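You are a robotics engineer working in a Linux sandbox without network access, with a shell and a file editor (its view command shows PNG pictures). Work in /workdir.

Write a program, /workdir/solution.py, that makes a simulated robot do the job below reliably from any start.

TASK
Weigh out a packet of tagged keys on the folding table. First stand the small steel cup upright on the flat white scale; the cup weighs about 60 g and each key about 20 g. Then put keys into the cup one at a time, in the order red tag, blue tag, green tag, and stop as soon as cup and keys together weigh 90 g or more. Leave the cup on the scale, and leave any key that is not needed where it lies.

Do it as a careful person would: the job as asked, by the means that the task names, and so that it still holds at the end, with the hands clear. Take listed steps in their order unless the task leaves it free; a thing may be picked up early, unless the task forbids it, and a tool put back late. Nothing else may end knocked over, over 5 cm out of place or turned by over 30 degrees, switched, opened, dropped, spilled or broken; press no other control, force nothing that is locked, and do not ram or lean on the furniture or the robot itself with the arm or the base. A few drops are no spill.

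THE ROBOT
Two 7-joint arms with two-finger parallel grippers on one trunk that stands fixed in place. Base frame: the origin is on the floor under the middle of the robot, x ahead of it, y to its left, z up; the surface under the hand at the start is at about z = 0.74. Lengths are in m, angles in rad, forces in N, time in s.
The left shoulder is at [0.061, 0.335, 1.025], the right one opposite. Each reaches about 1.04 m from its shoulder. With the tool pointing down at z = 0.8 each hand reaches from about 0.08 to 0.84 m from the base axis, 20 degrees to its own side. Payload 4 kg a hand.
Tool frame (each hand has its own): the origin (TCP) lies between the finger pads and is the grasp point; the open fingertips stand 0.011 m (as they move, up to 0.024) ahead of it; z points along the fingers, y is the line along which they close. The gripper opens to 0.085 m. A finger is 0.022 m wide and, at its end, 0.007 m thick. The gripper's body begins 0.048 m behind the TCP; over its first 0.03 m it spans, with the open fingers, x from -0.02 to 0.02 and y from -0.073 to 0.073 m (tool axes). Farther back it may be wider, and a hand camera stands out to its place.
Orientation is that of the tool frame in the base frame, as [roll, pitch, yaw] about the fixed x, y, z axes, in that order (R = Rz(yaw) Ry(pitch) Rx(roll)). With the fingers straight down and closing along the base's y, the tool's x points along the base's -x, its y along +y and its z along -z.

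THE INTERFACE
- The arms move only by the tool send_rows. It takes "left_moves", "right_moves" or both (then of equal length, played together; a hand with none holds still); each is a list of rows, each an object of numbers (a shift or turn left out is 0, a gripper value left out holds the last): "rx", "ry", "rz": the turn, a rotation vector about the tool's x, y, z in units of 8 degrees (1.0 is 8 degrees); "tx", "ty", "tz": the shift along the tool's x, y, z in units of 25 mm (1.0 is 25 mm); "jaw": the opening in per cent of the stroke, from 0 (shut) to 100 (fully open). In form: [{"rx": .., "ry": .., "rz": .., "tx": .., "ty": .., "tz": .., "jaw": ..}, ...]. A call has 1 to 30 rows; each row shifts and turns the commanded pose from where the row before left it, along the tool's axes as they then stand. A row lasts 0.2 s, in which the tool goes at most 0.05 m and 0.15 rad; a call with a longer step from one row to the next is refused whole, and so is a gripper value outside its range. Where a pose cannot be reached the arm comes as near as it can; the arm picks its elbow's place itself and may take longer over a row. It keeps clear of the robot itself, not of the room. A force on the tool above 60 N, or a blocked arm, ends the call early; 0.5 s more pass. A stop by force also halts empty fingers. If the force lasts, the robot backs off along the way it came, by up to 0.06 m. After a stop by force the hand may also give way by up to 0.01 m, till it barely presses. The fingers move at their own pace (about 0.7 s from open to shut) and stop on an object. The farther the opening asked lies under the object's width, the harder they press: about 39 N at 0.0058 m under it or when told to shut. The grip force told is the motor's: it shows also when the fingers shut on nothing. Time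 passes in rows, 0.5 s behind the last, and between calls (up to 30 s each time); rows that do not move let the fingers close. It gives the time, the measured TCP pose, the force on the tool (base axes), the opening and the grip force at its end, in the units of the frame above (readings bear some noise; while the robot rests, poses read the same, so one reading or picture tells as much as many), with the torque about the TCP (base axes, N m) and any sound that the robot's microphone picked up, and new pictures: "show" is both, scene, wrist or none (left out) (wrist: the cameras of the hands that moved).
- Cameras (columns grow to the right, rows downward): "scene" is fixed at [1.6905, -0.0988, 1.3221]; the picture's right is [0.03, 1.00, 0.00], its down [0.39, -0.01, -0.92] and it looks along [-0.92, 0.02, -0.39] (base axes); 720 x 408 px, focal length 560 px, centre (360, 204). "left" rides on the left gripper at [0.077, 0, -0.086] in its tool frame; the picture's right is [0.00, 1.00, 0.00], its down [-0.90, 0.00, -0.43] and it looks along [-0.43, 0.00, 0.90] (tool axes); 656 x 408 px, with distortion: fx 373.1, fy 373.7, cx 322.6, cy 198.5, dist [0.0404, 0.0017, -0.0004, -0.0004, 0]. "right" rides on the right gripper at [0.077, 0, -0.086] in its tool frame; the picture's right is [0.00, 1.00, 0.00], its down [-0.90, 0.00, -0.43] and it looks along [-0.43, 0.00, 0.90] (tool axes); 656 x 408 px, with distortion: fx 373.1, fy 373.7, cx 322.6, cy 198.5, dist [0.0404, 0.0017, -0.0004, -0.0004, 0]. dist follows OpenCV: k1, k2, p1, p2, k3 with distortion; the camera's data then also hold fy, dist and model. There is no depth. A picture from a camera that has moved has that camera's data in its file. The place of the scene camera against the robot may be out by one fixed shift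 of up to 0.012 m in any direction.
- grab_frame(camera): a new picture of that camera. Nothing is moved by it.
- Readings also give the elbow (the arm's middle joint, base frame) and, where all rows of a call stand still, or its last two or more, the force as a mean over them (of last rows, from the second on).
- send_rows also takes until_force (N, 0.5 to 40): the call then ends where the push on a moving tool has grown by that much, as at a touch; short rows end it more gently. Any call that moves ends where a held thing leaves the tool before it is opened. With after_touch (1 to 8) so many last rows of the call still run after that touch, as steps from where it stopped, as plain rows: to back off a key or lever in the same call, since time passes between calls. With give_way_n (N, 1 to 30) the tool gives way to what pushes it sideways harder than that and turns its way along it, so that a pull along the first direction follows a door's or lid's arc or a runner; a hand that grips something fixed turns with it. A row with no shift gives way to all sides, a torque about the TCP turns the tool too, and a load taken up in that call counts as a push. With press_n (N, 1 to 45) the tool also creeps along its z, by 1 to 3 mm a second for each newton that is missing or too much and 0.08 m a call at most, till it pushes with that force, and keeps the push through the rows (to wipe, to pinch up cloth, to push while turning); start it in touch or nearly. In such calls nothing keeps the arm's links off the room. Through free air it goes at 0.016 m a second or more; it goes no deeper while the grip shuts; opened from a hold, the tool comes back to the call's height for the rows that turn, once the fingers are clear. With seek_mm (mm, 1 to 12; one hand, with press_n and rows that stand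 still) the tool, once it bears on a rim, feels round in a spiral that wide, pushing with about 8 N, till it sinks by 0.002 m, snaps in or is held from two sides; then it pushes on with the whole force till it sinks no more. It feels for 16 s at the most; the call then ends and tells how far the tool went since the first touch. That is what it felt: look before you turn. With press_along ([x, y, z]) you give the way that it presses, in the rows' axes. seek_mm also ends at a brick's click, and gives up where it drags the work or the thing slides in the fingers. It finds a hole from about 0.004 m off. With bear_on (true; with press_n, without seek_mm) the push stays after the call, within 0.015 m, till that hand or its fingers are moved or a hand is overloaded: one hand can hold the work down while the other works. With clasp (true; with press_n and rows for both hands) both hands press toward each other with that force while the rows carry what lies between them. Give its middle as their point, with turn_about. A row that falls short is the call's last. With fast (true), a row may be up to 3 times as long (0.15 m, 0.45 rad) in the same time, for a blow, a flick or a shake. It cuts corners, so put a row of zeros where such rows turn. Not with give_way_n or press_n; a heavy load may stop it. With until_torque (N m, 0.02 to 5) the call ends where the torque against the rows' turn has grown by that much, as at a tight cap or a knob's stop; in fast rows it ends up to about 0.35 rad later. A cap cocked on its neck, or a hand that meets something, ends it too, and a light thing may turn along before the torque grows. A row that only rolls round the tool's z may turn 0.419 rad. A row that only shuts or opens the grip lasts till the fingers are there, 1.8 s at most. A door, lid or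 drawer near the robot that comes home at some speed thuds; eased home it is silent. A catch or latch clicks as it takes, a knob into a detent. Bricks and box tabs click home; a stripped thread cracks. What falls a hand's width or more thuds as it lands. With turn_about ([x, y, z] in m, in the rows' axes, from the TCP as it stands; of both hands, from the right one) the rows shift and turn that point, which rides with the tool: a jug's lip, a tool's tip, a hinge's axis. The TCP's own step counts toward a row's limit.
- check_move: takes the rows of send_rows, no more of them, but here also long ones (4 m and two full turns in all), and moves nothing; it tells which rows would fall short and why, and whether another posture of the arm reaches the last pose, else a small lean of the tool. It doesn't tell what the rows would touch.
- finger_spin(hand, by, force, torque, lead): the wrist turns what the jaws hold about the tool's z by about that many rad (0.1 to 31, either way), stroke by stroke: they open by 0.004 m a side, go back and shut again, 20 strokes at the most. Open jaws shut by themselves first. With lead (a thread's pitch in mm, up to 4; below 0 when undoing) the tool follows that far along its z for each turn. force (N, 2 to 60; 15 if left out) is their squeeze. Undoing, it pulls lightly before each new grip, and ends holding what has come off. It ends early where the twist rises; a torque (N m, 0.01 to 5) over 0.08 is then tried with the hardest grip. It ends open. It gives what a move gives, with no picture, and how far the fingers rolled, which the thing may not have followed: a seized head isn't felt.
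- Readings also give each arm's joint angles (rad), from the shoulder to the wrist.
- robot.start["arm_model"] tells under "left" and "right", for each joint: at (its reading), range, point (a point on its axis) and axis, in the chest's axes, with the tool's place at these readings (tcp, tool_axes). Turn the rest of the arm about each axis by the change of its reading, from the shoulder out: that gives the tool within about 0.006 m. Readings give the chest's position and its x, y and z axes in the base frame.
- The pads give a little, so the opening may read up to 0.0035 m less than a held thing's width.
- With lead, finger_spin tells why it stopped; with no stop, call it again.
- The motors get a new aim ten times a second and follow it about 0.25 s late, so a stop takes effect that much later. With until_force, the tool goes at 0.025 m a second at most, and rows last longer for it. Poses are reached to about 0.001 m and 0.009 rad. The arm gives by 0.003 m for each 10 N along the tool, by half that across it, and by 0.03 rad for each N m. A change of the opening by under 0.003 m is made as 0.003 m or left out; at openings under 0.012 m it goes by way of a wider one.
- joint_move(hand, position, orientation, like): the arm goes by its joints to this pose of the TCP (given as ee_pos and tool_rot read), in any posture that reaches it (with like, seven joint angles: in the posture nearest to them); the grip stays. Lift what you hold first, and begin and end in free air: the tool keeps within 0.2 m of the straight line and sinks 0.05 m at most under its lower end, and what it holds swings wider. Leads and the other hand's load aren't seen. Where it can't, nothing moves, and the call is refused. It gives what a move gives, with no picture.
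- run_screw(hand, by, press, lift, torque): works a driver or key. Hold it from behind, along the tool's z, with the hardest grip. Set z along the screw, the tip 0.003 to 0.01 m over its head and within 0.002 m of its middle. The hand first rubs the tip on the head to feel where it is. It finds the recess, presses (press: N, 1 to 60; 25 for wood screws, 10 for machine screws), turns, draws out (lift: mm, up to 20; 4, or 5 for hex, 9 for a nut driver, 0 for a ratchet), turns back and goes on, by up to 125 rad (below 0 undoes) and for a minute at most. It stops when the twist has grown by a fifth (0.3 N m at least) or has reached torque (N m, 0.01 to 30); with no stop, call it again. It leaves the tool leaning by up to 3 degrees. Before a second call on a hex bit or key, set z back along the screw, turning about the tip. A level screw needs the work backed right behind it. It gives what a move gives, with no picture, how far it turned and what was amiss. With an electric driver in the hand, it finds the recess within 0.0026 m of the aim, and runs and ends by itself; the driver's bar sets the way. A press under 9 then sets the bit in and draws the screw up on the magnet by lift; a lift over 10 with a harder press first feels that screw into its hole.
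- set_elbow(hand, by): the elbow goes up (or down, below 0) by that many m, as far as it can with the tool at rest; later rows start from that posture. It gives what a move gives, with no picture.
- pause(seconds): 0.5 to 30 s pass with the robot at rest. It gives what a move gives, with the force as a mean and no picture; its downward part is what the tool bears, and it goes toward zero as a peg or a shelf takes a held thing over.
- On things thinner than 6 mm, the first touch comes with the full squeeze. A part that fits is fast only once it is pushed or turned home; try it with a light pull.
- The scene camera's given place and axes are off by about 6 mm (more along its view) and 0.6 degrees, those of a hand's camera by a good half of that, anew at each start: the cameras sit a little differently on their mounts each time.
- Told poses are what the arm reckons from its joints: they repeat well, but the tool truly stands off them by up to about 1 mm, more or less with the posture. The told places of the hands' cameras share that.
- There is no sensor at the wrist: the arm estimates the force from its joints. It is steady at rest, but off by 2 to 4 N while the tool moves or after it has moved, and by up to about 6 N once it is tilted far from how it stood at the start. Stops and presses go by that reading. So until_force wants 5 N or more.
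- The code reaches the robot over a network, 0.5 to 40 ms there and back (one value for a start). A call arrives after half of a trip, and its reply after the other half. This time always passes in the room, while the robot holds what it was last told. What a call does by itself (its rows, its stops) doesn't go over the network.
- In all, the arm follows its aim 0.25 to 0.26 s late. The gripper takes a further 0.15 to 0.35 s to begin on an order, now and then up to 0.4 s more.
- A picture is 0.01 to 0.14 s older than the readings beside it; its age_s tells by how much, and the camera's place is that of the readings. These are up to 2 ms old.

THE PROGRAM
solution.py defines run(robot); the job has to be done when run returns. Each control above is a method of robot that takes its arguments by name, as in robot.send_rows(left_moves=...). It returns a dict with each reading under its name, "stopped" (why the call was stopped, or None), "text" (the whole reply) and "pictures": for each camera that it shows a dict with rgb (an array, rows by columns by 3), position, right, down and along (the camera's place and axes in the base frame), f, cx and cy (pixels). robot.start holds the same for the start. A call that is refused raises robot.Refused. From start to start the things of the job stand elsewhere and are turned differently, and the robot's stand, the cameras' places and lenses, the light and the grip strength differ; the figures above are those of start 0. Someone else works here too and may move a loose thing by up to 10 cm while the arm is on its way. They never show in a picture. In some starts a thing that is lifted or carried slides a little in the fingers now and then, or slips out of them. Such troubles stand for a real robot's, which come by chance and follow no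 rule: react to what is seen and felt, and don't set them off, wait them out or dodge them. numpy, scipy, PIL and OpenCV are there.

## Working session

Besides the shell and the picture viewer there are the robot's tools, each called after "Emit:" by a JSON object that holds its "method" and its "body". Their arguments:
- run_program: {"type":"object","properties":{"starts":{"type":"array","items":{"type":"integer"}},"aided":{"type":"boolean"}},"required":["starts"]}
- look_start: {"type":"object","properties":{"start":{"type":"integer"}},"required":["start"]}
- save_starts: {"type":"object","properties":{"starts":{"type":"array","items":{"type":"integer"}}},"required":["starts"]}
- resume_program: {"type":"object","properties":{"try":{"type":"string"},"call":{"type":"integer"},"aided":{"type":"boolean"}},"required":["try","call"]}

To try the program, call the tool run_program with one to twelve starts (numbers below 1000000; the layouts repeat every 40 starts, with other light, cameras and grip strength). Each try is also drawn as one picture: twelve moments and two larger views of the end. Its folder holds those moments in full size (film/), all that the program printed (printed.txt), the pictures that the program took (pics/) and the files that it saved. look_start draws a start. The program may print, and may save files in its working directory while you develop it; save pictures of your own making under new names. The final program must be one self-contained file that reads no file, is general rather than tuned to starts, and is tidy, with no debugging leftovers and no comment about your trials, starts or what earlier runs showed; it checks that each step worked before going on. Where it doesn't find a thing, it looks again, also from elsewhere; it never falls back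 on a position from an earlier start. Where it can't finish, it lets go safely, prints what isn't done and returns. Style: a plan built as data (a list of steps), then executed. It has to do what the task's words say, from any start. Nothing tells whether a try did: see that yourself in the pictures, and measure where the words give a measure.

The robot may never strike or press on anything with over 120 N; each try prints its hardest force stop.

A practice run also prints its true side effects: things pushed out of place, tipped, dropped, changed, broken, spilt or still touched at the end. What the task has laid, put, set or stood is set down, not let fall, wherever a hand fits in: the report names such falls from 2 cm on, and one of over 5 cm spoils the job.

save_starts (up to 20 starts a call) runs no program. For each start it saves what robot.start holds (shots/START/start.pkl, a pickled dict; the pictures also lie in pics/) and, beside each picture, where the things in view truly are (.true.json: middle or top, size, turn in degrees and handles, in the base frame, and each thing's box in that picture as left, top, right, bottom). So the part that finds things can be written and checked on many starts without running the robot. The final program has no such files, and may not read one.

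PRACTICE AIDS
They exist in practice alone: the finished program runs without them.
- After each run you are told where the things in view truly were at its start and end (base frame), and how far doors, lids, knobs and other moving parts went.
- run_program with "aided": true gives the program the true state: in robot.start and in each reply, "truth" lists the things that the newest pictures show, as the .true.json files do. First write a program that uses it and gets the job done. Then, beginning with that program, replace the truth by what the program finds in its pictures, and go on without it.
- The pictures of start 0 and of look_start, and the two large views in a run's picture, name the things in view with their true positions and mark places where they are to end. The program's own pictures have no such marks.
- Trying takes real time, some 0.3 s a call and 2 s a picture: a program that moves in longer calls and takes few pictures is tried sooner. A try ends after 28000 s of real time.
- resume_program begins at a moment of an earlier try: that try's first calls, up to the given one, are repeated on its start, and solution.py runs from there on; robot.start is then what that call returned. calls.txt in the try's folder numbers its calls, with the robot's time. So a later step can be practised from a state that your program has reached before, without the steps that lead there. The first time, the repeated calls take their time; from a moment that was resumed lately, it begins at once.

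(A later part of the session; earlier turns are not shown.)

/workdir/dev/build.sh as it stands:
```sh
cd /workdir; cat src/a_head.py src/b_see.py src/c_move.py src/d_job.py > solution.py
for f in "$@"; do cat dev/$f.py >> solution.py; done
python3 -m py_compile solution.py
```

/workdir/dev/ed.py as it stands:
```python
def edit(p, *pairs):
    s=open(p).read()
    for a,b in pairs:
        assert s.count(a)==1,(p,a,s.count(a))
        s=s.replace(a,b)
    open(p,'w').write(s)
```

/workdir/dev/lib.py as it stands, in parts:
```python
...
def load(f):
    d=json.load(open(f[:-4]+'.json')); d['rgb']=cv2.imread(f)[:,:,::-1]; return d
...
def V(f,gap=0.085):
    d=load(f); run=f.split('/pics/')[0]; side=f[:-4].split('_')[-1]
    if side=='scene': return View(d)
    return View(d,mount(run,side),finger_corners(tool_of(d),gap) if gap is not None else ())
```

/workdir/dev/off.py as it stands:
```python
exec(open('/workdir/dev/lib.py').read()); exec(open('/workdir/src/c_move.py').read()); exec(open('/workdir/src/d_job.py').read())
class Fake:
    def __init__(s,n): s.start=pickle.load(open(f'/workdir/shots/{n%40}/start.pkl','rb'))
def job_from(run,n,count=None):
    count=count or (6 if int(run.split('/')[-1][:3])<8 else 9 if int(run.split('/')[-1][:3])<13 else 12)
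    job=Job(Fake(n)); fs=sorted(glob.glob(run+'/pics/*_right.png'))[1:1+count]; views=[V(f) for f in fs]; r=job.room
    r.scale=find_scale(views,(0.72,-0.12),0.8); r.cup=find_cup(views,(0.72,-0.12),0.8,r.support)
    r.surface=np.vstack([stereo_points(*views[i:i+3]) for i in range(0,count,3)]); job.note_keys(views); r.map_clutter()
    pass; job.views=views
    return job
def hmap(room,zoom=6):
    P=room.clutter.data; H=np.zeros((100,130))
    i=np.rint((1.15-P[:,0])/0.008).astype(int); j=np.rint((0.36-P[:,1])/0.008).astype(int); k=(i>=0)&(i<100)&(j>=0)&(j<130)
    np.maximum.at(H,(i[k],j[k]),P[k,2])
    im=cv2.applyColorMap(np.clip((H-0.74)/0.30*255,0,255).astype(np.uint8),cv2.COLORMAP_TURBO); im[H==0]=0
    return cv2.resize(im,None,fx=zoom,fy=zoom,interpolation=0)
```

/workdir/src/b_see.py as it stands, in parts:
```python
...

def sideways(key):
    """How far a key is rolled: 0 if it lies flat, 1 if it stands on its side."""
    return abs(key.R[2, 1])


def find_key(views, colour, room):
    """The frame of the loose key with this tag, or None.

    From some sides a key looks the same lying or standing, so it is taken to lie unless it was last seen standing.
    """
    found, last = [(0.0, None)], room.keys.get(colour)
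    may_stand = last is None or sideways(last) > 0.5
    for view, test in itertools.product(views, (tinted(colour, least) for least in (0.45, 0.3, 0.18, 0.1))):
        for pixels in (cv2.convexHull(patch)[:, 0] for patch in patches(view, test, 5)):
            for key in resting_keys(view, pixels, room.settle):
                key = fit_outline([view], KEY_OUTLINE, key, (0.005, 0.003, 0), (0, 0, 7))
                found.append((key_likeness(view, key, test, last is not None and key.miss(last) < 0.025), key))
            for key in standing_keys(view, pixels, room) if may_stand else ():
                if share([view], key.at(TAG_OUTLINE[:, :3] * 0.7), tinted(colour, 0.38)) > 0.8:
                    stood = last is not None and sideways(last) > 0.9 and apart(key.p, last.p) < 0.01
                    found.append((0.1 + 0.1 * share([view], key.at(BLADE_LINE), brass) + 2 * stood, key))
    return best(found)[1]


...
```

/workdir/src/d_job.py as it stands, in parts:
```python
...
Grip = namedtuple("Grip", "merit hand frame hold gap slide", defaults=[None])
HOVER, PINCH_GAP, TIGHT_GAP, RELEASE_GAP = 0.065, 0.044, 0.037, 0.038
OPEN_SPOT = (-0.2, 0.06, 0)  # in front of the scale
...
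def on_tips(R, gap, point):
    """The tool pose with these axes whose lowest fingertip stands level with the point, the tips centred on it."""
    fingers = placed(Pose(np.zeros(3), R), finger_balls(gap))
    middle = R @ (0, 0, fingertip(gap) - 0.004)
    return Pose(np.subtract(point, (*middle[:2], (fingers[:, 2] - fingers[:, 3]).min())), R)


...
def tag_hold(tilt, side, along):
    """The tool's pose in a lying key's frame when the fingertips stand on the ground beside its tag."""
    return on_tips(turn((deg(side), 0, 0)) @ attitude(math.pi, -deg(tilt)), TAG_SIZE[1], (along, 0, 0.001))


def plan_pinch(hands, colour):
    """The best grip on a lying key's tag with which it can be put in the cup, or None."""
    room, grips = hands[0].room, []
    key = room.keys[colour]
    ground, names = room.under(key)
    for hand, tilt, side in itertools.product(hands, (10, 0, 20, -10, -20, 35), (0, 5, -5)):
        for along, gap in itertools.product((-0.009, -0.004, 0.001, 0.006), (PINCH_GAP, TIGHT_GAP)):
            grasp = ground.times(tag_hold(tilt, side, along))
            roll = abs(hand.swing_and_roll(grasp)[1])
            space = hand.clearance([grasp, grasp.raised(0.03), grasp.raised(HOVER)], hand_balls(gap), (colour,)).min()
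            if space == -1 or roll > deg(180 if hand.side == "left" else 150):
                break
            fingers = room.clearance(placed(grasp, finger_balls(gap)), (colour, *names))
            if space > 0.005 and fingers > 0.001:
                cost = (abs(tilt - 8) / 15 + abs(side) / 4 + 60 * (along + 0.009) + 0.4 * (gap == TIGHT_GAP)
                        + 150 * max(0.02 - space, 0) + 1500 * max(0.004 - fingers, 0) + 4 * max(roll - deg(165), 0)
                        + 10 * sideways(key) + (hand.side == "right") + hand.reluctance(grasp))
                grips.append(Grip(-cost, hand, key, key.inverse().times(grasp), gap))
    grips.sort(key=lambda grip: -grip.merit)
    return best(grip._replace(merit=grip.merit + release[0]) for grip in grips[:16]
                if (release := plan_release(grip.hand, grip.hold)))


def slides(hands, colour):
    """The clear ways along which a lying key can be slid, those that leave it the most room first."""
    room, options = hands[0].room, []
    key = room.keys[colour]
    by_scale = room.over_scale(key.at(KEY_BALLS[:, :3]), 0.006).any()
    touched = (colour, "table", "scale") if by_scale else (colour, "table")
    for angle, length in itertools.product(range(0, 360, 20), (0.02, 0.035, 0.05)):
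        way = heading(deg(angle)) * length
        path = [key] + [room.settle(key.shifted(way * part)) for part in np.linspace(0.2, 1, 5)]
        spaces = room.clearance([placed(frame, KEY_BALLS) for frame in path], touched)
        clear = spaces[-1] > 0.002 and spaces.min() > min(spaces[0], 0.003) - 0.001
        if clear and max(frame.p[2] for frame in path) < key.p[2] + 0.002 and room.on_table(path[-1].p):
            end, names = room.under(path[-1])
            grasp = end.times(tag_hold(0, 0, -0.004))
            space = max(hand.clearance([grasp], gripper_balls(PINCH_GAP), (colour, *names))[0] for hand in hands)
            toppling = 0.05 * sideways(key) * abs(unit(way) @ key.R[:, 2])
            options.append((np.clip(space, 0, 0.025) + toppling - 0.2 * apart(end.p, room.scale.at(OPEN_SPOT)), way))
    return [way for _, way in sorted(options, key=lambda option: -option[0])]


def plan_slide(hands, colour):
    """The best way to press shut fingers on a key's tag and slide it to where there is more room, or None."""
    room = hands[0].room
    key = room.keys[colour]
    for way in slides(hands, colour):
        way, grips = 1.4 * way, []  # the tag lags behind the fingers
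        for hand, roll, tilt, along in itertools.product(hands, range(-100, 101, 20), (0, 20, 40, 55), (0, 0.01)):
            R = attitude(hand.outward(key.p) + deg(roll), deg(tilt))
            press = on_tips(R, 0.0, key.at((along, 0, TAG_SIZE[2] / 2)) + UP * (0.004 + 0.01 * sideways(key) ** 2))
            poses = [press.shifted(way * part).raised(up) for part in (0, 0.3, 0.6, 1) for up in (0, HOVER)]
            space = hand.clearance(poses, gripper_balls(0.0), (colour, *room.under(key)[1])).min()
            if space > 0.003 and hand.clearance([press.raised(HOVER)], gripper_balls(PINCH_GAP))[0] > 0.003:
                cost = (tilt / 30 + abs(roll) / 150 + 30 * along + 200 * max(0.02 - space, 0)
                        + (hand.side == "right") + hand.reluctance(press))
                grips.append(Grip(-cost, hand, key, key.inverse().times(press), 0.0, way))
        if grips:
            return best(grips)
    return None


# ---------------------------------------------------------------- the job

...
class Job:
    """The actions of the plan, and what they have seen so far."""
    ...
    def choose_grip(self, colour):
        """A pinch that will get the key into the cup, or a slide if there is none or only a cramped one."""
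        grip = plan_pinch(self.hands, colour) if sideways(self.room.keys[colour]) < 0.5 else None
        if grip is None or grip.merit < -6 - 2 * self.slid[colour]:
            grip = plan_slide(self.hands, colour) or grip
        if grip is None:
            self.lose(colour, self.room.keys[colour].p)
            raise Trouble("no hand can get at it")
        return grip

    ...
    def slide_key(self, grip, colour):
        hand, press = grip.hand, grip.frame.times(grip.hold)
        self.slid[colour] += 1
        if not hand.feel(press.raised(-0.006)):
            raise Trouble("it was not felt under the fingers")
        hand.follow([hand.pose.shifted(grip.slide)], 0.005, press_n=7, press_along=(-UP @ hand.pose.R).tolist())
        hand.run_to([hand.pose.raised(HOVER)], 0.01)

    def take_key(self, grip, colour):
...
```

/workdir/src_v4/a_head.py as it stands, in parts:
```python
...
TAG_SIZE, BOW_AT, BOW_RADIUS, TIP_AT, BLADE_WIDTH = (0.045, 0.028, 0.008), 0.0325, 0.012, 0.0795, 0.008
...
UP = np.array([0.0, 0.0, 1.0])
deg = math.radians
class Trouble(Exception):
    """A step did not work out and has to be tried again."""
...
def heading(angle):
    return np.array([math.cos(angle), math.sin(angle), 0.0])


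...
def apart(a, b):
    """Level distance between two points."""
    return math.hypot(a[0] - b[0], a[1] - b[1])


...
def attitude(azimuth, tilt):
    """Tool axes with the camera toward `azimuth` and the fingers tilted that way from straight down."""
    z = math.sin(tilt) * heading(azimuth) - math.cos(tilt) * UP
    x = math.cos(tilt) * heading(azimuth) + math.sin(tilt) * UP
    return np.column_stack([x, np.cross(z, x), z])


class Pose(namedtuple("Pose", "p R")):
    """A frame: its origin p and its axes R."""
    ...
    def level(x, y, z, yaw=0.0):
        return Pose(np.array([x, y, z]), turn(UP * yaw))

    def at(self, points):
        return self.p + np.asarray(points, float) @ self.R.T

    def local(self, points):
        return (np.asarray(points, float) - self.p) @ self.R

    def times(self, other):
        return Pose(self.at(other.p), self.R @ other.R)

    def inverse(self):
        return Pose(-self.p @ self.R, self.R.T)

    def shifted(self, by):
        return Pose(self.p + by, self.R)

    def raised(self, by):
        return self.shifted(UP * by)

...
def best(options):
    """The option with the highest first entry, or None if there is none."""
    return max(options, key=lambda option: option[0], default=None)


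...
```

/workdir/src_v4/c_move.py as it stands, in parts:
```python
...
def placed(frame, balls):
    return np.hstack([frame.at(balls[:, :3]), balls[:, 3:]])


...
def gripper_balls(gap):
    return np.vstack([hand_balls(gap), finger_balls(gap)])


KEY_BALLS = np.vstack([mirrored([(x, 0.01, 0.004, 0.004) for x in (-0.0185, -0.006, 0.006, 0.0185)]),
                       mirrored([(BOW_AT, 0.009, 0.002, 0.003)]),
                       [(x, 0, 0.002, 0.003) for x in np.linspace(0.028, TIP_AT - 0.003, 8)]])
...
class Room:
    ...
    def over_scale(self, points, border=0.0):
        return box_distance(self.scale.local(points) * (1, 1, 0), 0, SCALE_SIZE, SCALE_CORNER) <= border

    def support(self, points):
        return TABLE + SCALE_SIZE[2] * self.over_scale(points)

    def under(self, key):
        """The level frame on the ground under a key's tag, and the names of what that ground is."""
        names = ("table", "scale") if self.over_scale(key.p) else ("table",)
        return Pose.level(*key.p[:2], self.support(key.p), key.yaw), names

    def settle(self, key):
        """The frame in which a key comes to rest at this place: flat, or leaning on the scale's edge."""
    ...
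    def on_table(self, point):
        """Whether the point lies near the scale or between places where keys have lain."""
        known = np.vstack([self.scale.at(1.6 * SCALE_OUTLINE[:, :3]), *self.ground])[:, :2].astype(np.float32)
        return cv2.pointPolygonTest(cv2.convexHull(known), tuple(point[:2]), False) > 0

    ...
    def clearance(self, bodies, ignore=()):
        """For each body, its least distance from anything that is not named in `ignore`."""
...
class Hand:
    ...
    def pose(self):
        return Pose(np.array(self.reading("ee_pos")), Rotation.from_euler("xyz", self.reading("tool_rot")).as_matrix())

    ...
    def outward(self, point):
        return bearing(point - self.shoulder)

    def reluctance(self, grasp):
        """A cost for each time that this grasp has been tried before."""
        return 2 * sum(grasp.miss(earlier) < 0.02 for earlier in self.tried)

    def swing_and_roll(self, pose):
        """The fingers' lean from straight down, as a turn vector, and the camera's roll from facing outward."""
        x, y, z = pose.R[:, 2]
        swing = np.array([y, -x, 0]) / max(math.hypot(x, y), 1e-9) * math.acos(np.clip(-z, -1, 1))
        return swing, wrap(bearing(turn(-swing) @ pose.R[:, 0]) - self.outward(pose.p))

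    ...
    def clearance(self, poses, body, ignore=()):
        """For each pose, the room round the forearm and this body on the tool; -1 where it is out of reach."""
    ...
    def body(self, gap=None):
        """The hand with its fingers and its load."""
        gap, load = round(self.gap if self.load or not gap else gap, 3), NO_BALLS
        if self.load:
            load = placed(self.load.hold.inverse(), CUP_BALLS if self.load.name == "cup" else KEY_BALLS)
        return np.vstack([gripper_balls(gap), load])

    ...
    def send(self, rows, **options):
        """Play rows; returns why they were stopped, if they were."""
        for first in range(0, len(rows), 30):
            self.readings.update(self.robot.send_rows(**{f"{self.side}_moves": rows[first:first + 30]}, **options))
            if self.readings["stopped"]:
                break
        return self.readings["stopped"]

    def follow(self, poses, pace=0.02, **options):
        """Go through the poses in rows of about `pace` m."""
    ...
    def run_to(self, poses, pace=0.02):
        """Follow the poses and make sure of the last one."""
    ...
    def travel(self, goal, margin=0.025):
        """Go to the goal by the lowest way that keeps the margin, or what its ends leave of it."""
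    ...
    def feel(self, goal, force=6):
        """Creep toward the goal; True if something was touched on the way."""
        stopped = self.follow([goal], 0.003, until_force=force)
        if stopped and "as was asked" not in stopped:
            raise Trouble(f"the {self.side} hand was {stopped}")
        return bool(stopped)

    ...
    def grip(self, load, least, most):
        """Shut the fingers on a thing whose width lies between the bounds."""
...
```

```bash
cd /workdir && python3 - <<'EOF'
import sys; sys.path.insert(0,'dev')
from ed import edit
s=open('src/d_job.py').read()
a=s.index('def slides(hands, colour):'); b=s.index('# ---------------------------------------------------------------- the job')
new='''def slides(hands, colour):
    """Pairs (start, way) for fingertips that press on a lying key's tag; those that give it the most room first."""
    room, options = hands[0].room, []
    key = room.keys[colour]
    by_scale = room.over_scale(key.at(KEY_BALLS[:, :3]), 0.006).any()
    touched = (colour, "table", "scale") if by_scale else (colour, "table")
    for angle, length in itertools.product(range(0, 360, 20), (0.02, 0.035, 0.05)):
        way = heading(deg(angle)) * length
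        path = [key] + [room.settle(key.shifted(way * part)) for part in np.linspace(0.2, 1, 5)]
        spaces = room.clearance([placed(frame, KEY_BALLS) for frame in path], touched)
        clear = spaces[-1] > 0.002 and spaces.min() > min(spaces[0], 0.003) - 0.001
        if clear and max(frame.p[2] for frame in path) < key.p[2] + 0.002 and room.on_table(path[-1].p):
            end, names = room.under(path[-1])
            grasp = end.times(tag_hold(0, 0, -0.004))
            space = max(hand.clearance([grasp], gripper_balls(PINCH_GAP), (colour, *names))[0] for hand in hands)
            options.append((0.2 * apart(end.p, room.scale.at(OPEN_SPOT)) - np.clip(space, 0, 0.025), way))
    start = key.at((0, 0, TAG_SIZE[2] / 2)) + UP * TAG_SIZE[2] / 2
    return [(start, 1.4 * way) for _, way in sorted(options, key=lambda option: option[0])]  # the tag lags behind


def topples(hands, colour):
    """Pairs (start, way) for fingertips that tip over a key on its side; those that give it the most room first."""
    room, options = hands[0].room, []
    key = room.keys[colour]
    for angle in (90, -90, 60, -60, 120, -120):
        way = heading(key.yaw + deg(angle))
        start, end = key.at((0, 0, TAG_SIZE[2] / 2)) - 0.028 * way, room.settle(key.shifted(0.03 * way))
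        start[2] = max(start[2] + 0.007, room.support(start) + 0.002)
        if end.p[2] < key.p[2] - 0.004 and room.on_table(end.p):
            space = room.clearance(placed(end, KEY_BALLS), (colour, "table", "scale"))
            options.append((0.01 * (abs(angle) != 90) - min(space, 0.02), (start, 0.044 * way)))
    return [stroke for _, stroke in sorted(options, key=lambda option: option[0])]


def plan_slide(hands, colour):
    """The best way to move a key, with shut fingers, to where it lies flat with more room round it, or None."""
    room = hands[0].room
    key = room.keys[colour]
    near = (colour, "scale") if on_side(key) else (colour, *room.under(key)[1])
    for start, way in (topples if on_side(key) else slides)(hands, colour):
        grips = []
        for hand, roll, tilt, along in itertools.product(hands, range(-100, 101, 20), (0, 20, 40, 55), (0, 0.01)):
            press = on_tips(attitude(hand.outward(key.p) + deg(roll), deg(tilt)), 0.0, start + along * key.R[:, 0])
            poses = [press.shifted(way * part).raised(up) for part in (0, 0.3, 0.6, 1) for up in (0, HOVER)]
            space = hand.clearance(poses, gripper_balls(0.0), near).min()
            if space > 0.003 and hand.clearance([press.raised(HOVER)], gripper_balls(PINCH_GAP))[0] > 0.003:
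                cost = (tilt / 30 + abs(roll) / 150 + 30 * along + 200 * max(0.02 - space, 0)
                        + (hand.side == "right") + hand.reluctance(press))
                grips.append(Grip(-cost, hand, key, key.inverse().times(press), 0.0, way))
        if grips:
            return best(grips)
    return None


'''
open('src/d_job.py','w').write(s[:a]+new+s[b:])
edit('src/d_job.py',
('''        grip = plan_pinch(self.hands, colour) if sideways(self.room.keys[colour]) < 0.5 else None
''','''        grip = None if on_side(self.room.keys[colour]) else plan_pinch(self.hands, colour)
'''),
('''        if not hand.feel(press.raised(-0.006)):
            raise Trouble("it was not felt under the fingers")
        hand.follow([hand.pose.shifted(grip.slide)], 0.005, press_n=7, press_along=(-UP @ hand.pose.R).tolist())
        hand.run_to([hand.pose.raised(HOVER)], 0.01)
''','''        if on_side(grip.frame):
            hand.feel(press)
            hand.feel(hand.pose.shifted(grip.slide))
        elif hand.feel(press.raised(-0.006)):
            hand.follow([hand.pose.shifted(grip.slide)], 0.005, press_n=7, press_along=(-UP @ hand.pose.R).tolist())
        else:
            raise Trouble("it was not felt under the fingers")
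        hand.run_to([hand.pose.raised(HOVER)], 0.01)
'''),
("+ 10 * sideways(key) +","+ 10 * abs(key.R[2, 1]) +"))
edit('src/b_see.py',
('''def sideways(key):
    """How far a key is rolled: 0 if it lies flat, 1 if it stands on its side."""
    return abs(key.R[2, 1])
''','''def on_side(key, least=30):
    """Whether a key is rolled onto its side by at least so many degrees."""
    return abs(key.R[2, 1]) > math.sin(deg(least))
'''),
("last is None or sideways(last) > 0.5","last is None or on_side(last)"),
("sideways(last) > 0.9","on_side(last, 80)"))
EOF
cat > dev/t32.py <<'EOF'
exec(open('/workdir/dev/off.py').read())
def show(g):
    if g is None: print('  none'); return
    p=g.frame.times(g.hold); print('  ',g.hand.side,round(g.merit,2),p.at((0,0,0.024)),p.R[:,2].round(2),g.slide)
for run,f,cup in (('runs/017_start157','079_left',(0.8411,-0.0246,0.836)),('runs/017_start161','112_left',(0.8375,-0.1167,0.836)),('runs/017_start161','117_left',(0.8375,-0.1167,0.836)),('runs/017_start161','136_left',(0.8375,-0.1167,0.836))):
    job=job_from(run,int(run.split('start')[-1])); r=job.room; r.cup=Pose.level(*cup); r.keys.pop('red')
    for ff in (f,'102_left','108_left'):
        if not os.path.exists(f'{run}/pics/{ff}.png'): continue
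        k=find_key([V(f'{run}/pics/{ff}.png',None)],'red',r)
        if k is not None: break
    print(run,ff,k and (k.p,np.degrees(Rotation.from_matrix(k.R).as_euler('xyz')).round()))
    r.keys['red']=k
    print(topples(job.hands,'red')); show(plan_slide(job.hands,'red'))
EOF
python3 dev/t32.py; python3 dev/mont.py view/m1.png 2 656 runs/017_start157/pics/{102,108}_left.png runs/017_start161/pics/{112,136}_left.png
```

```text
runs/017_start157 079_left (array([ 0.63  , -0.0921,  0.74  ]), array([  0.,   0., 109.]))
[]
   left -0.0 [ 0.63   -0.0921  0.7477] [ 0.  0. -1.] [0.0122 0.0689 0.    ]
runs/017_start161 112_left (array([ 0.7017, -0.0993,  0.7494]), array([-40.,   1.,  91.]))
[(array([ 0.7271, -0.099 ,  0.76  ]), array([-0.044 , -0.0005,  0.    ])), (array([ 0.7232, -0.085 ,  0.76  ]), array([-0.0378, -0.0224,  0.    ])), (array([ 0.7236, -0.113 ,  0.76  ]), array([-0.0384,  0.0215,  0.    ]))]
   left -0.67 [ 0.7283 -0.0997  0.7624] [ 0.28 -0.19 -0.94] [-0.044  -0.0005  0.    ]
runs/017_start161 117_left (array([ 0.7006, -0.0993,  0.7483]), array([-40.,  -2.,  89.]))
[(array([ 0.726 , -0.0996,  0.76  ]), array([-0.044 ,  0.0004,  0.    ])), (array([ 0.7224, -0.0856,  0.76  ]), array([-0.0383, -0.0217,  0.    ])), (array([ 0.7222, -0.1136,  0.76  ]), array([-0.0379,  0.0223,  0.    ]))]
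   left -0.68 [ 0.7272 -0.1004  0.7624] [ 0.28 -0.19 -0.94] [-0.044   0.0004  0.    ]
runs/017_start161 136_left (array([ 0.7008, -0.0992,  0.7484]), array([-40.,  -2.,  89.]))
[(array([ 0.7262, -0.0996,  0.76  ]), array([-0.044 ,  0.0004,  0.    ])), (array([ 0.7226, -0.0856,  0.76  ]), array([-0.0383, -0.0216,  0.    ])), (array([ 0.7223, -0.1136,  0.76  ]), array([-0.0379,  0.0224,  0.    ]))]
   left -0.67 [ 0.7273 -0.1004  0.7624] [ 0.28 -0.19 -0.94] [-0.044   0.0004  0.    ]
```

View /workdir/view/m1.png

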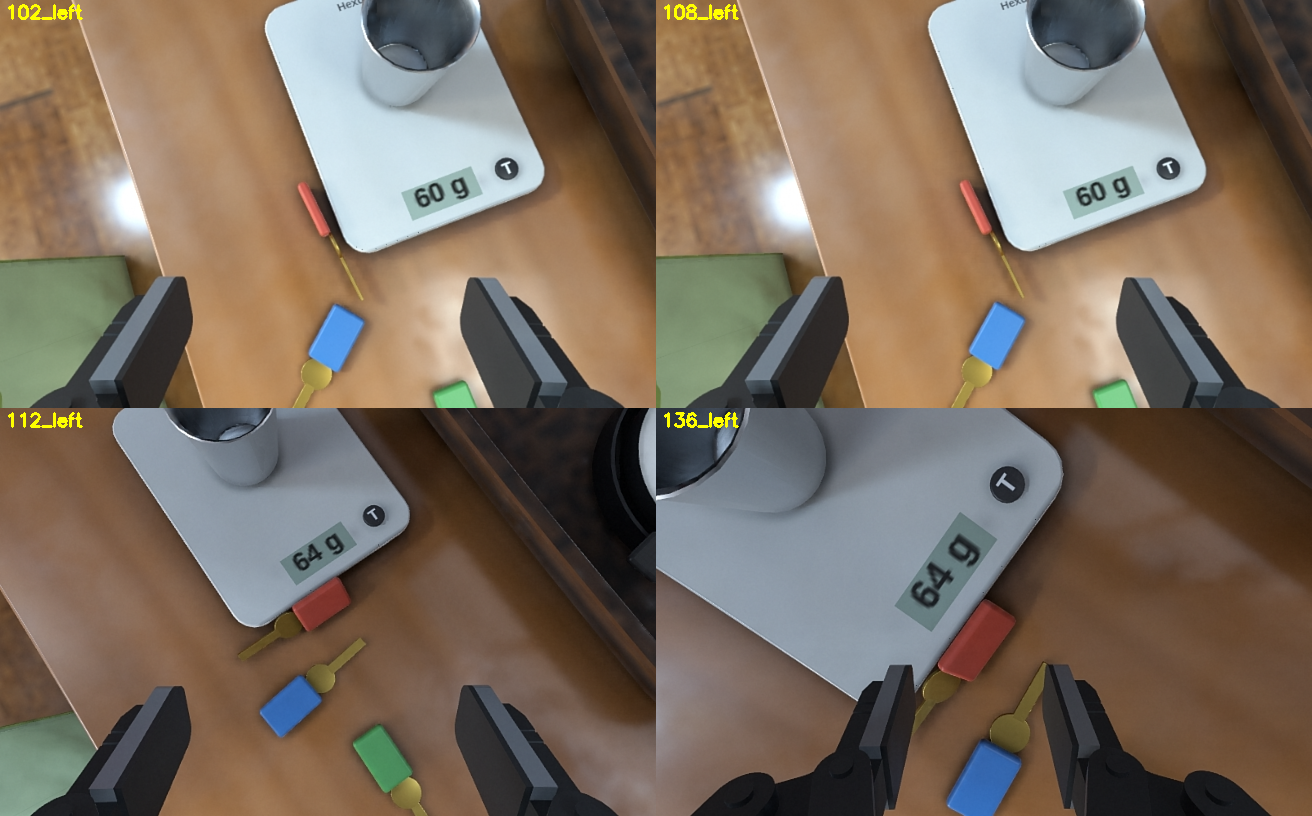

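```bash
cd /workdir && sed -i "s/('runs\/017_start157','079_left'/('runs\/017_start157','102_left'/" dev/t32.py && python3 dev/t32.py | head -3 && cat > dev/chaos3.py <<'EOF'


_ik = Job.insert_key
_dropped = set()
def _insert(self, hand):
    colour, room = hand.load.name, self.room
    if colour in _dropped:
        return _ik(self, hand)
    _dropped.add(colour)
    rng = np.random.default_rng(int(abs(self.left.mount_error[0]) * 1e7) + len(_dropped))
    for _ in range(3000):
        if rng.random() < 0.5:
            spot, yaw = room.scale.at((rng.uniform(-0.118, -0.109), rng.uniform(-0.03, 0.05), 0.008)), deg(90)
        else:
            spot, yaw = room.scale.at((rng.uniform(-0.08, 0.0), rng.uniform(0.084, 0.093), 0.008)), 0
        yaw += room.scale.yaw + rng.uniform(-0.25, 0.25) + math.pi * rng.integers(2)
        pose = Pose.level(*spot, yaw).times(hand.load.hold)
        if hand.clearance([pose], hand.body())[0] > 0.004 and abs(hand.swing_and_roll(pose)[1]) < 2.4:
            break
    else:
        print("no drop"); return _ik(self, hand)
    with suppress(Trouble):
        hand.travel(pose, 0.015)
    hand.send([{"jaw": 45}])
    hand.follow([hand.pose.raised(0.04)])
    hand.send([{"jaw": 0}])
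    print("dropped", colour, room.scale.local(spot).round(3), round(math.degrees(yaw)))
    raise Trouble("chaos")
Job.insert_key = _insert
EOF
sh dev/build.sh debug chaos3
```

```text
runs/017_start157 102_left (array([0.7608, 0.0756, 0.754 ]), array([  90.,    0., -174.]))
[(array([0.7488, 0.0541, 0.761 ]), array([0.0182, 0.0401, 0.    ])), (array([0.7631, 0.0517, 0.761 ]), array([-0.0043,  0.0438,  0.    ])), (array([0.7767, 0.0568, 0.761 ]), array([-0.0256,  0.0358,  0.    ]))]
   left -0.67 [0.7501 0.0536 0.7634] [ 0.32 -0.12 -0.94] [0.0182 0.0401 0.    ]
```

Emit:
{"method": "run_program", "body": {"starts": [157,161,162,163,164,165]}}

```text
start 157: the program ran to its end; ended at 349 s after 210 calls; force stops 0; side effects: none; picture: runs/018_start157/film.png
truly, at the start (base frame, m): steel cup middle [0.8, -0.25, 0.787], turned -90.0 degrees; packing scale pan top [0.838, -0.02, 0.758], turned -90.0 degrees; house key with tag middle [0.62, -0.067, 0.744], turned -160.0 degrees; house key with tag middle [0.64, 0.12, 0.744], turned -140.0 degrees; white kettle lid middle [0.603, -0.321, 0.963], turned to -0.0 degrees (shut 0.0, open 82.0); white kettle middle [0.577, -0.311, 0.862], turned 160.0 degrees; house key with tag middle [0.544, 0.03, 0.744], turned -90.0 degrees; white kettle switch middle [0.588, -0.212, 0.786], turned to 0.0 degrees (shut 0.0, open 14.0); kettle base middle [0.607, -0.321, 0.759], turned 160.0 degrees; kettle base plug middle [0.75, -0.488, 0.93], turned 180.0 degrees; kettle base cord middle [0.698, -0.449, 0.824]; wicker tray middle [0.67, -0.315, 0.767], turned -90.0 degrees
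truly, at the end (base frame, m): steel cup middle [0.839, -0.023, 0.797], turned -19.0 degrees; packing scale pan top [0.839, -0.02, 0.758], turned -90.0 degrees; house key with tag middle [0.846, -0.025, 0.805], turned 67.0 degrees; house key with tag middle [0.837, -0.028, 0.808], turned -117.0 degrees; white kettle lid middle [0.603, -0.321, 0.963], turned to -0.0 degrees (shut 0.0, open 82.0); white kettle middle [0.577, -0.311, 0.862], turned 160.0 degrees; white kettle switch middle [0.588, -0.212, 0.786], turned to 0.0 degrees (shut 0.0, open 14.0); kettle base middle [0.607, -0.321, 0.759], turned 160.0 degrees
truly, parts that move: white kettle lid turns from 0 (shut) to 82 (open) degrees: -0 at the start, -0 to -0 on the way, -0 at the end; white kettle switch turns from 0 (shut) to 14 (open) degrees: 0 at the start, 0 to 0 on the way, 0 at the end; packing scale tare button slides from 0 (shut) to 2 (open) mm: -0 at the start, -0 to -0 on the way, -0 at the end
The cup with 0 keys weighs 60 g.
dropped red [-0.066  0.09   0.008] 181
Setback in 'put the red key in the cup, if it is needed': chaos
The cup with 0 keys weighs 60 g.
Setback in 'put the red key in the cup, if it is needed': it was not felt under the fingers
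The cup with 1 keys weighs 76 g.
dropped blue [-0.114  0.046  0.008] 257
Setback in 'put the blue key in the cup, if it is needed': chaos
The cup with 1 keys weighs 76 g.
The cup with 2 keys weighs 92 g.

start 161: the program ran to its end; ended at 380 s after 208 calls; force stops 0; side effects: none; picture: runs/018_start161/film.png
truly, at the start (base frame, m): steel cup middle [0.8, -0.35, 0.787], turned -90.0 degrees; packing scale pan top [0.838, -0.12, 0.758], turned -90.0 degrees; house key with tag middle [0.614, -0.161, 0.744], turned -103.0 degrees; house key with tag middle [0.649, -0.061, 0.744], turned 7.0 degrees; white kettle lid middle [0.603, -0.421, 0.963], turned to -0.0 degrees (shut 0.0, open 82.0); white kettle middle [0.577, -0.411, 0.862], turned 160.0 degrees; white kettle switch middle [0.588, -0.312, 0.786], turned to 0.0 degrees (shut 0.0, open 14.0); kettle base middle [0.607, -0.421, 0.759], turned 160.0 degrees; wicker tray middle [0.67, -0.415, 0.767], turned -90.0 degrees; house key with tag middle [0.544, -0.07, 0.744], turned -90.0 degrees; kettle base plug middle [0.75, -0.588, 0.93], turned 180.0 degrees; kettle base cord middle [0.698, -0.549, 0.824]
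truly, at the end (base frame, m): steel cup middle [0.839, -0.117, 0.797], turned -25.0 degrees; packing scale pan top [0.838, -0.12, 0.758], turned -90.0 degrees; house key with tag middle [0.843, -0.115, 0.806], turned -67.0 degrees; house key with tag middle [0.836, -0.123, 0.809], turned -95.0 degrees; white kettle lid middle [0.603, -0.421, 0.963], turned to -0.0 degrees (shut 0.0, open 82.0); white kettle middle [0.577, -0.411, 0.862], turned 160.0 degrees; white kettle switch middle [0.588, -0.312, 0.786], turned to 0.0 degrees (shut 0.0, open 14.0); kettle base middle [0.607, -0.421, 0.759], turned 160.0 degrees
truly, parts that move: white kettle lid turns from 0 (shut) to 82 (open) degrees: -0 at the start, -0 to -0 on the way, -0 at the end; white kettle switch turns from 0 (shut) to 14 (open) degrees: 0 at the start, 0 to 0 on the way, 0 at the end; packing scale tare button slides from 0 (shut) to 2 (open) mm: -0 at the start, -0 to -0 on the way, -0 at the end
The cup with 0 keys weighs 60 g.
dropped red [-0.111  0.003  0.008] 92
Setback in 'put the red key in the cup, if it is needed': chaos
The cup with 0 keys weighs 60 g.
The cup with 1 keys weighs 76 g.
dropped blue [-0.116  0.046  0.008] 277
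Setback in 'put the blue key in the cup, if it is needed': chaos
The cup with 1 keys weighs 76 g.
The cup with 2 keys weighs 92 g.

start 162: the program ran to its end; ended at 318 s after 180 calls; force stops 0; side effects: none; picture: runs/018_start162/film.png
truly, at the start (base frame, m): steel cup middle [0.8, -0.3, 0.787], turned -90.0 degrees; packing scale pan top [0.838, -0.07, 0.758], turned -90.0 degrees; house key with tag middle [0.603, -0.108, 0.744], turned 62.0 degrees; house key with tag middle [0.591, 0.048, 0.744], turned -56.0 degrees; white kettle lid middle [0.603, -0.371, 0.963], turned to -0.0 degrees (shut 0.0, open 82.0); white kettle middle [0.577, -0.361, 0.862], turned 160.0 degrees; white kettle switch middle [0.588, -0.262, 0.786], turned to 0.0 degrees (shut 0.0, open 14.0); kettle base middle [0.607, -0.371, 0.759], turned 160.0 degrees; kettle base plug middle [0.75, -0.538, 0.93], turned 180.0 degrees; wicker tray middle [0.67, -0.365, 0.767], turned -90.0 degrees; kettle base cord middle [0.698, -0.499, 0.824]; packing scale tare button middle [0.734, -0.125, 0.759], slid to -0.0 (shut 0.0, open 0.002); house key with tag middle [0.544, -0.02, 0.744], turned -90.0 degrees
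truly, at the end (base frame, m): steel cup middle [0.837, -0.07, 0.797], turned -21.0 degrees; packing scale pan top [0.838, -0.07, 0.758], turned -90.0 degrees; house key with tag middle [0.842, -0.069, 0.806], turned -112.0 degrees; house key with tag middle [0.836, -0.066, 0.809], turned -102.0 degrees; white kettle lid middle [0.603, -0.371, 0.963], turned to -0.0 degrees (shut 0.0, open 82.0); white kettle middle [0.577, -0.361, 0.862], turned 160.0 degrees; white kettle switch middle [0.588, -0.262, 0.786], turned to 0.0 degrees (shut 0.0, open 14.0); kettle base middle [0.607, -0.371, 0.759], turned 160.0 degrees
truly, parts that move: white kettle lid turns from 0 (shut) to 82 (open) degrees: -0 at the start, -0 to -0 on the way, -0 at the end; white kettle switch turns from 0 (shut) to 14 (open) degrees: 0 at the start, 0 to 0 on the way, 0 at the end; packing scale tare button slides from 0 (shut) to 2 (open) mm: -0 at the start, -0 to -0 on the way, -0 at the end
The cup with 0 keys weighs 60 g.
dropped red [-0.114  0.016  0.008] 284
Setback in 'put the red key in the cup, if it is needed': chaos
The cup with 0 keys weighs 60 g.
The cup with 1 keys weighs 76 g.
dropped blue [-0.118  0.015  0.008] 277
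Setback in 'put the blue key in the cup, if it is needed': chaos
The cup with 1 keys weighs 76 g.
The cup with 2 keys weighs 92 g.

start 163: the program ran to its end; ended at 282 s after 176 calls; force stops 0; side effects: none; picture: runs/018_start163/film.png
truly, at the start (base frame, m): steel cup middle [0.8, -0.3, 0.787], turned -90.0 degrees; packing scale pan top [0.838, -0.07, 0.758], turned -90.0 degrees; house key with tag middle [0.599, -0.084, 0.744], turned -114.0 degrees; house key with tag middle [0.675, 0.093, 0.744], turned 105.0 degrees; white kettle lid middle [0.603, -0.371, 0.963], turned to -0.0 degrees (shut 0.0, open 82.0); white kettle middle [0.577, -0.361, 0.862], turned 160.0 degrees; white kettle switch middle [0.588, -0.262, 0.786], turned to 0.0 degrees (shut 0.0, open 14.0); kettle base middle [0.607, -0.371, 0.759], turned 160.0 degrees; wicker tray middle [0.67, -0.365, 0.767], turned -90.0 degrees; house key with tag middle [0.544, -0.02, 0.744], turned -90.0 degrees; kettle base cord middle [0.698, -0.499, 0.824]; kettle base plug middle [0.75, -0.538, 0.93], turned 180.0 degrees; packing scale tare button middle [0.734, -0.125, 0.759], slid to -0.0 (shut 0.0, open 0.002)
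truly, at the end (base frame, m): steel cup middle [0.839, -0.066, 0.797], turned -21.0 degrees; packing scale pan top [0.838, -0.07, 0.758], turned -90.0 degrees; house key with tag middle [0.843, -0.069, 0.806], turned -120.0 degrees; house key with tag middle [0.837, -0.066, 0.809], turned -120.0 degrees; white kettle lid middle [0.603, -0.371, 0.963], turned to -0.0 degrees (shut 0.0, open 82.0); white kettle middle [0.577, -0.361, 0.862], turned 160.0 degrees; white kettle switch middle [0.588, -0.262, 0.786], turned to 0.0 degrees (shut 0.0, open 14.0); kettle base middle [0.607, -0.371, 0.759], turned 160.0 degrees
truly, parts that move: white kettle lid turns from 0 (shut) to 82 (open) degrees: -0 at the start, -0 to -0 on the way, -0 at the end; white kettle switch turns from 0 (shut) to 14 (open) degrees: 0 at the start, 0 to 0 on the way, 0 at the end; packing scale tare button slides from 0 (shut) to 2 (open) mm: -0 at the start, -0 to -0 on the way, -0 at the end
The cup with 0 keys weighs 60 g.
dropped red [-0.115  0.018  0.008] 96
Setback in 'put the red key in the cup, if it is needed': chaos
The cup with 0 keys weighs 60 g.
Setback in 'put the red key in the cup, if it is needed': the left hand was stopped in row 8 (left hand): the held thing left the tool; the commanded pose is now the measured one
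The cup with 0 keys weighs 60 g.
The cup with 1 keys weighs 76 g.
dropped blue [-0.116  0.003  0.008] 274
Setback in 'put the blue key in the cup, if it is needed': chaos
The cup with 1 keys weighs 76 g.
The cup with 2 keys weighs 92 g.

start 164: the program ran to its end; ended at 266 s after 150 calls; force stops 0; side effects: none; picture: runs/018_start164/film.png
truly, at the start (base frame, m): steel cup middle [0.85, -0.25, 0.787], turned -90.0 degrees; packing scale pan top [0.888, -0.02, 0.758], turned -90.0 degrees; house key with tag middle [0.634, -0.064, 0.744], turned -39.0 degrees; house key with tag middle [0.671, 0.179, 0.744], turned 51.0 degrees; white kettle lid middle [0.653, -0.321, 0.963], turned to -0.0 degrees (shut 0.0, open 82.0); white kettle middle [0.627, -0.311, 0.862], turned 160.0 degrees; white kettle switch middle [0.638, -0.212, 0.786], turned to 0.0 degrees (shut 0.0, open 14.0); kettle base middle [0.657, -0.321, 0.759], turned 160.0 degrees; house key with tag middle [0.594, 0.03, 0.744], turned -90.0 degrees; wicker tray middle [0.72, -0.315, 0.767], turned -90.0 degrees; kettle base cord middle [0.748, -0.449, 0.824]; kettle base plug middle [0.8, -0.488, 0.93], turned 180.0 degrees
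truly, at the end (base frame, m): steel cup middle [0.888, -0.021, 0.797], turned -19.0 degrees; packing scale pan top [0.888, -0.02, 0.758], turned -90.0 degrees; house key with tag middle [0.893, -0.024, 0.806], turned -109.0 degrees; house key with tag middle [0.885, -0.025, 0.809], turned -112.0 degrees; white kettle lid middle [0.653, -0.321, 0.963], turned to -0.0 degrees (shut 0.0, open 82.0); white kettle middle [0.627, -0.311, 0.862], turned 160.0 degrees; white kettle switch middle [0.638, -0.212, 0.786], turned to 0.0 degrees (shut 0.0, open 14.0)
truly, parts that move: white kettle lid turns from 0 (shut) to 82 (open) degrees: -0 at the start, -0 to -0 on the way, -0 at the end; white kettle switch turns from 0 (shut) to 14 (open) degrees: 0 at the start, 0 to 0 on the way, 0 at the end; packing scale tare button slides from 0 (shut) to 2 (open) mm: -0 at the start, -0 to -0 on the way, -0 at the end
The cup with 0 keys weighs 60 g.
no drop
The cup with 1 keys weighs 76 g.
Setback in 'put the blue key in the cup, if it is needed': it is no longer where it was
dropped blue [-0.117 -0.021  0.008] 78
Setback in 'put the blue key in the cup, if it is needed': chaos
The cup with 1 keys weighs 76 g.
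The cup with 2 keys weighs 92 g.

start 165: the program ran to its end; ended at 389 s after 214 calls; force stops 0; side effects: none; picture: runs/018_start165/film.png
truly, at the start (base frame, m): steel cup middle [0.8, -0.3, 0.787], turned -90.0 degrees; packing scale pan top [0.838, -0.07, 0.758], turned -90.0 degrees; house key with tag middle [0.657, -0.134, 0.744], turned -7.0 degrees; house key with tag middle [0.749, 0.105, 0.744], turned 157.0 degrees; white kettle lid middle [0.603, -0.371, 0.963], turned to -0.0 degrees (shut 0.0, open 82.0); white kettle middle [0.577, -0.361, 0.862], turned 160.0 degrees; white kettle switch middle [0.588, -0.262, 0.786], turned to 0.0 degrees (shut 0.0, open 14.0); kettle base middle [0.607, -0.371, 0.759], turned 160.0 degrees; wicker tray middle [0.67, -0.365, 0.767], turned -90.0 degrees; kettle base cord middle [0.698, -0.499, 0.824]; kettle base plug middle [0.75, -0.538, 0.93], turned 180.0 degrees; house key with tag middle [0.544, -0.02, 0.744], turned -90.0 degrees; packing scale tare button middle [0.734, -0.125, 0.759], slid to -0.0 (shut 0.0, open 0.002)
truly, at the end (base frame, m): steel cup middle [0.842, -0.077, 0.797], turned -21.0 degrees; packing scale pan top [0.838, -0.07, 0.758], turned -90.0 degrees; house key with tag middle [0.846, -0.078, 0.806], turned -113.0 degrees; house key with tag middle [0.842, -0.071, 0.808], turned 84.0 degrees; white kettle lid middle [0.603, -0.371, 0.963], turned to -0.0 degrees (shut 0.0, open 82.0); white kettle middle [0.577, -0.361, 0.862], turned 160.0 degrees; white kettle switch middle [0.588, -0.262, 0.786], turned to 0.0 degrees (shut 0.0, open 14.0); kettle base middle [0.607, -0.371, 0.759], turned 160.0 degrees
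truly, parts that move: white kettle lid turns from 0 (shut) to 82 (open) degrees: -0 at the start, -0 to -0 on the way, -0 at the end; white kettle switch turns from 0 (shut) to 14 (open) degrees: 0 at the start, 0 to 0 on the way, 0 at the end; packing scale tare button slides from 0 (shut) to 2 (open) mm: -0 at the start, -0 to -0 on the way, -0 at the end
The cup with 0 keys weighs 60 g.
dropped red [-0.115  0.002  0.008] 280
Setback in 'put the red key in the cup, if it is needed': chaos
The cup with 0 keys weighs 60 g.
The cup with 1 keys weighs 76 g.
dropped blue [-0.114 -0.024  0.008] 98
Setback in 'put the blue key in the cup, if it is needed': chaos
The cup with 1 keys weighs 76 g.
Setback in 'put the blue key in the cup, if it is needed': the right hand was stopped in row 6 (right hand): the held thing left the tool; the commanded pose is now the measured one
The cup with 1 keys weighs 76 g.
The cup with 2 keys weighs 92 g.
```

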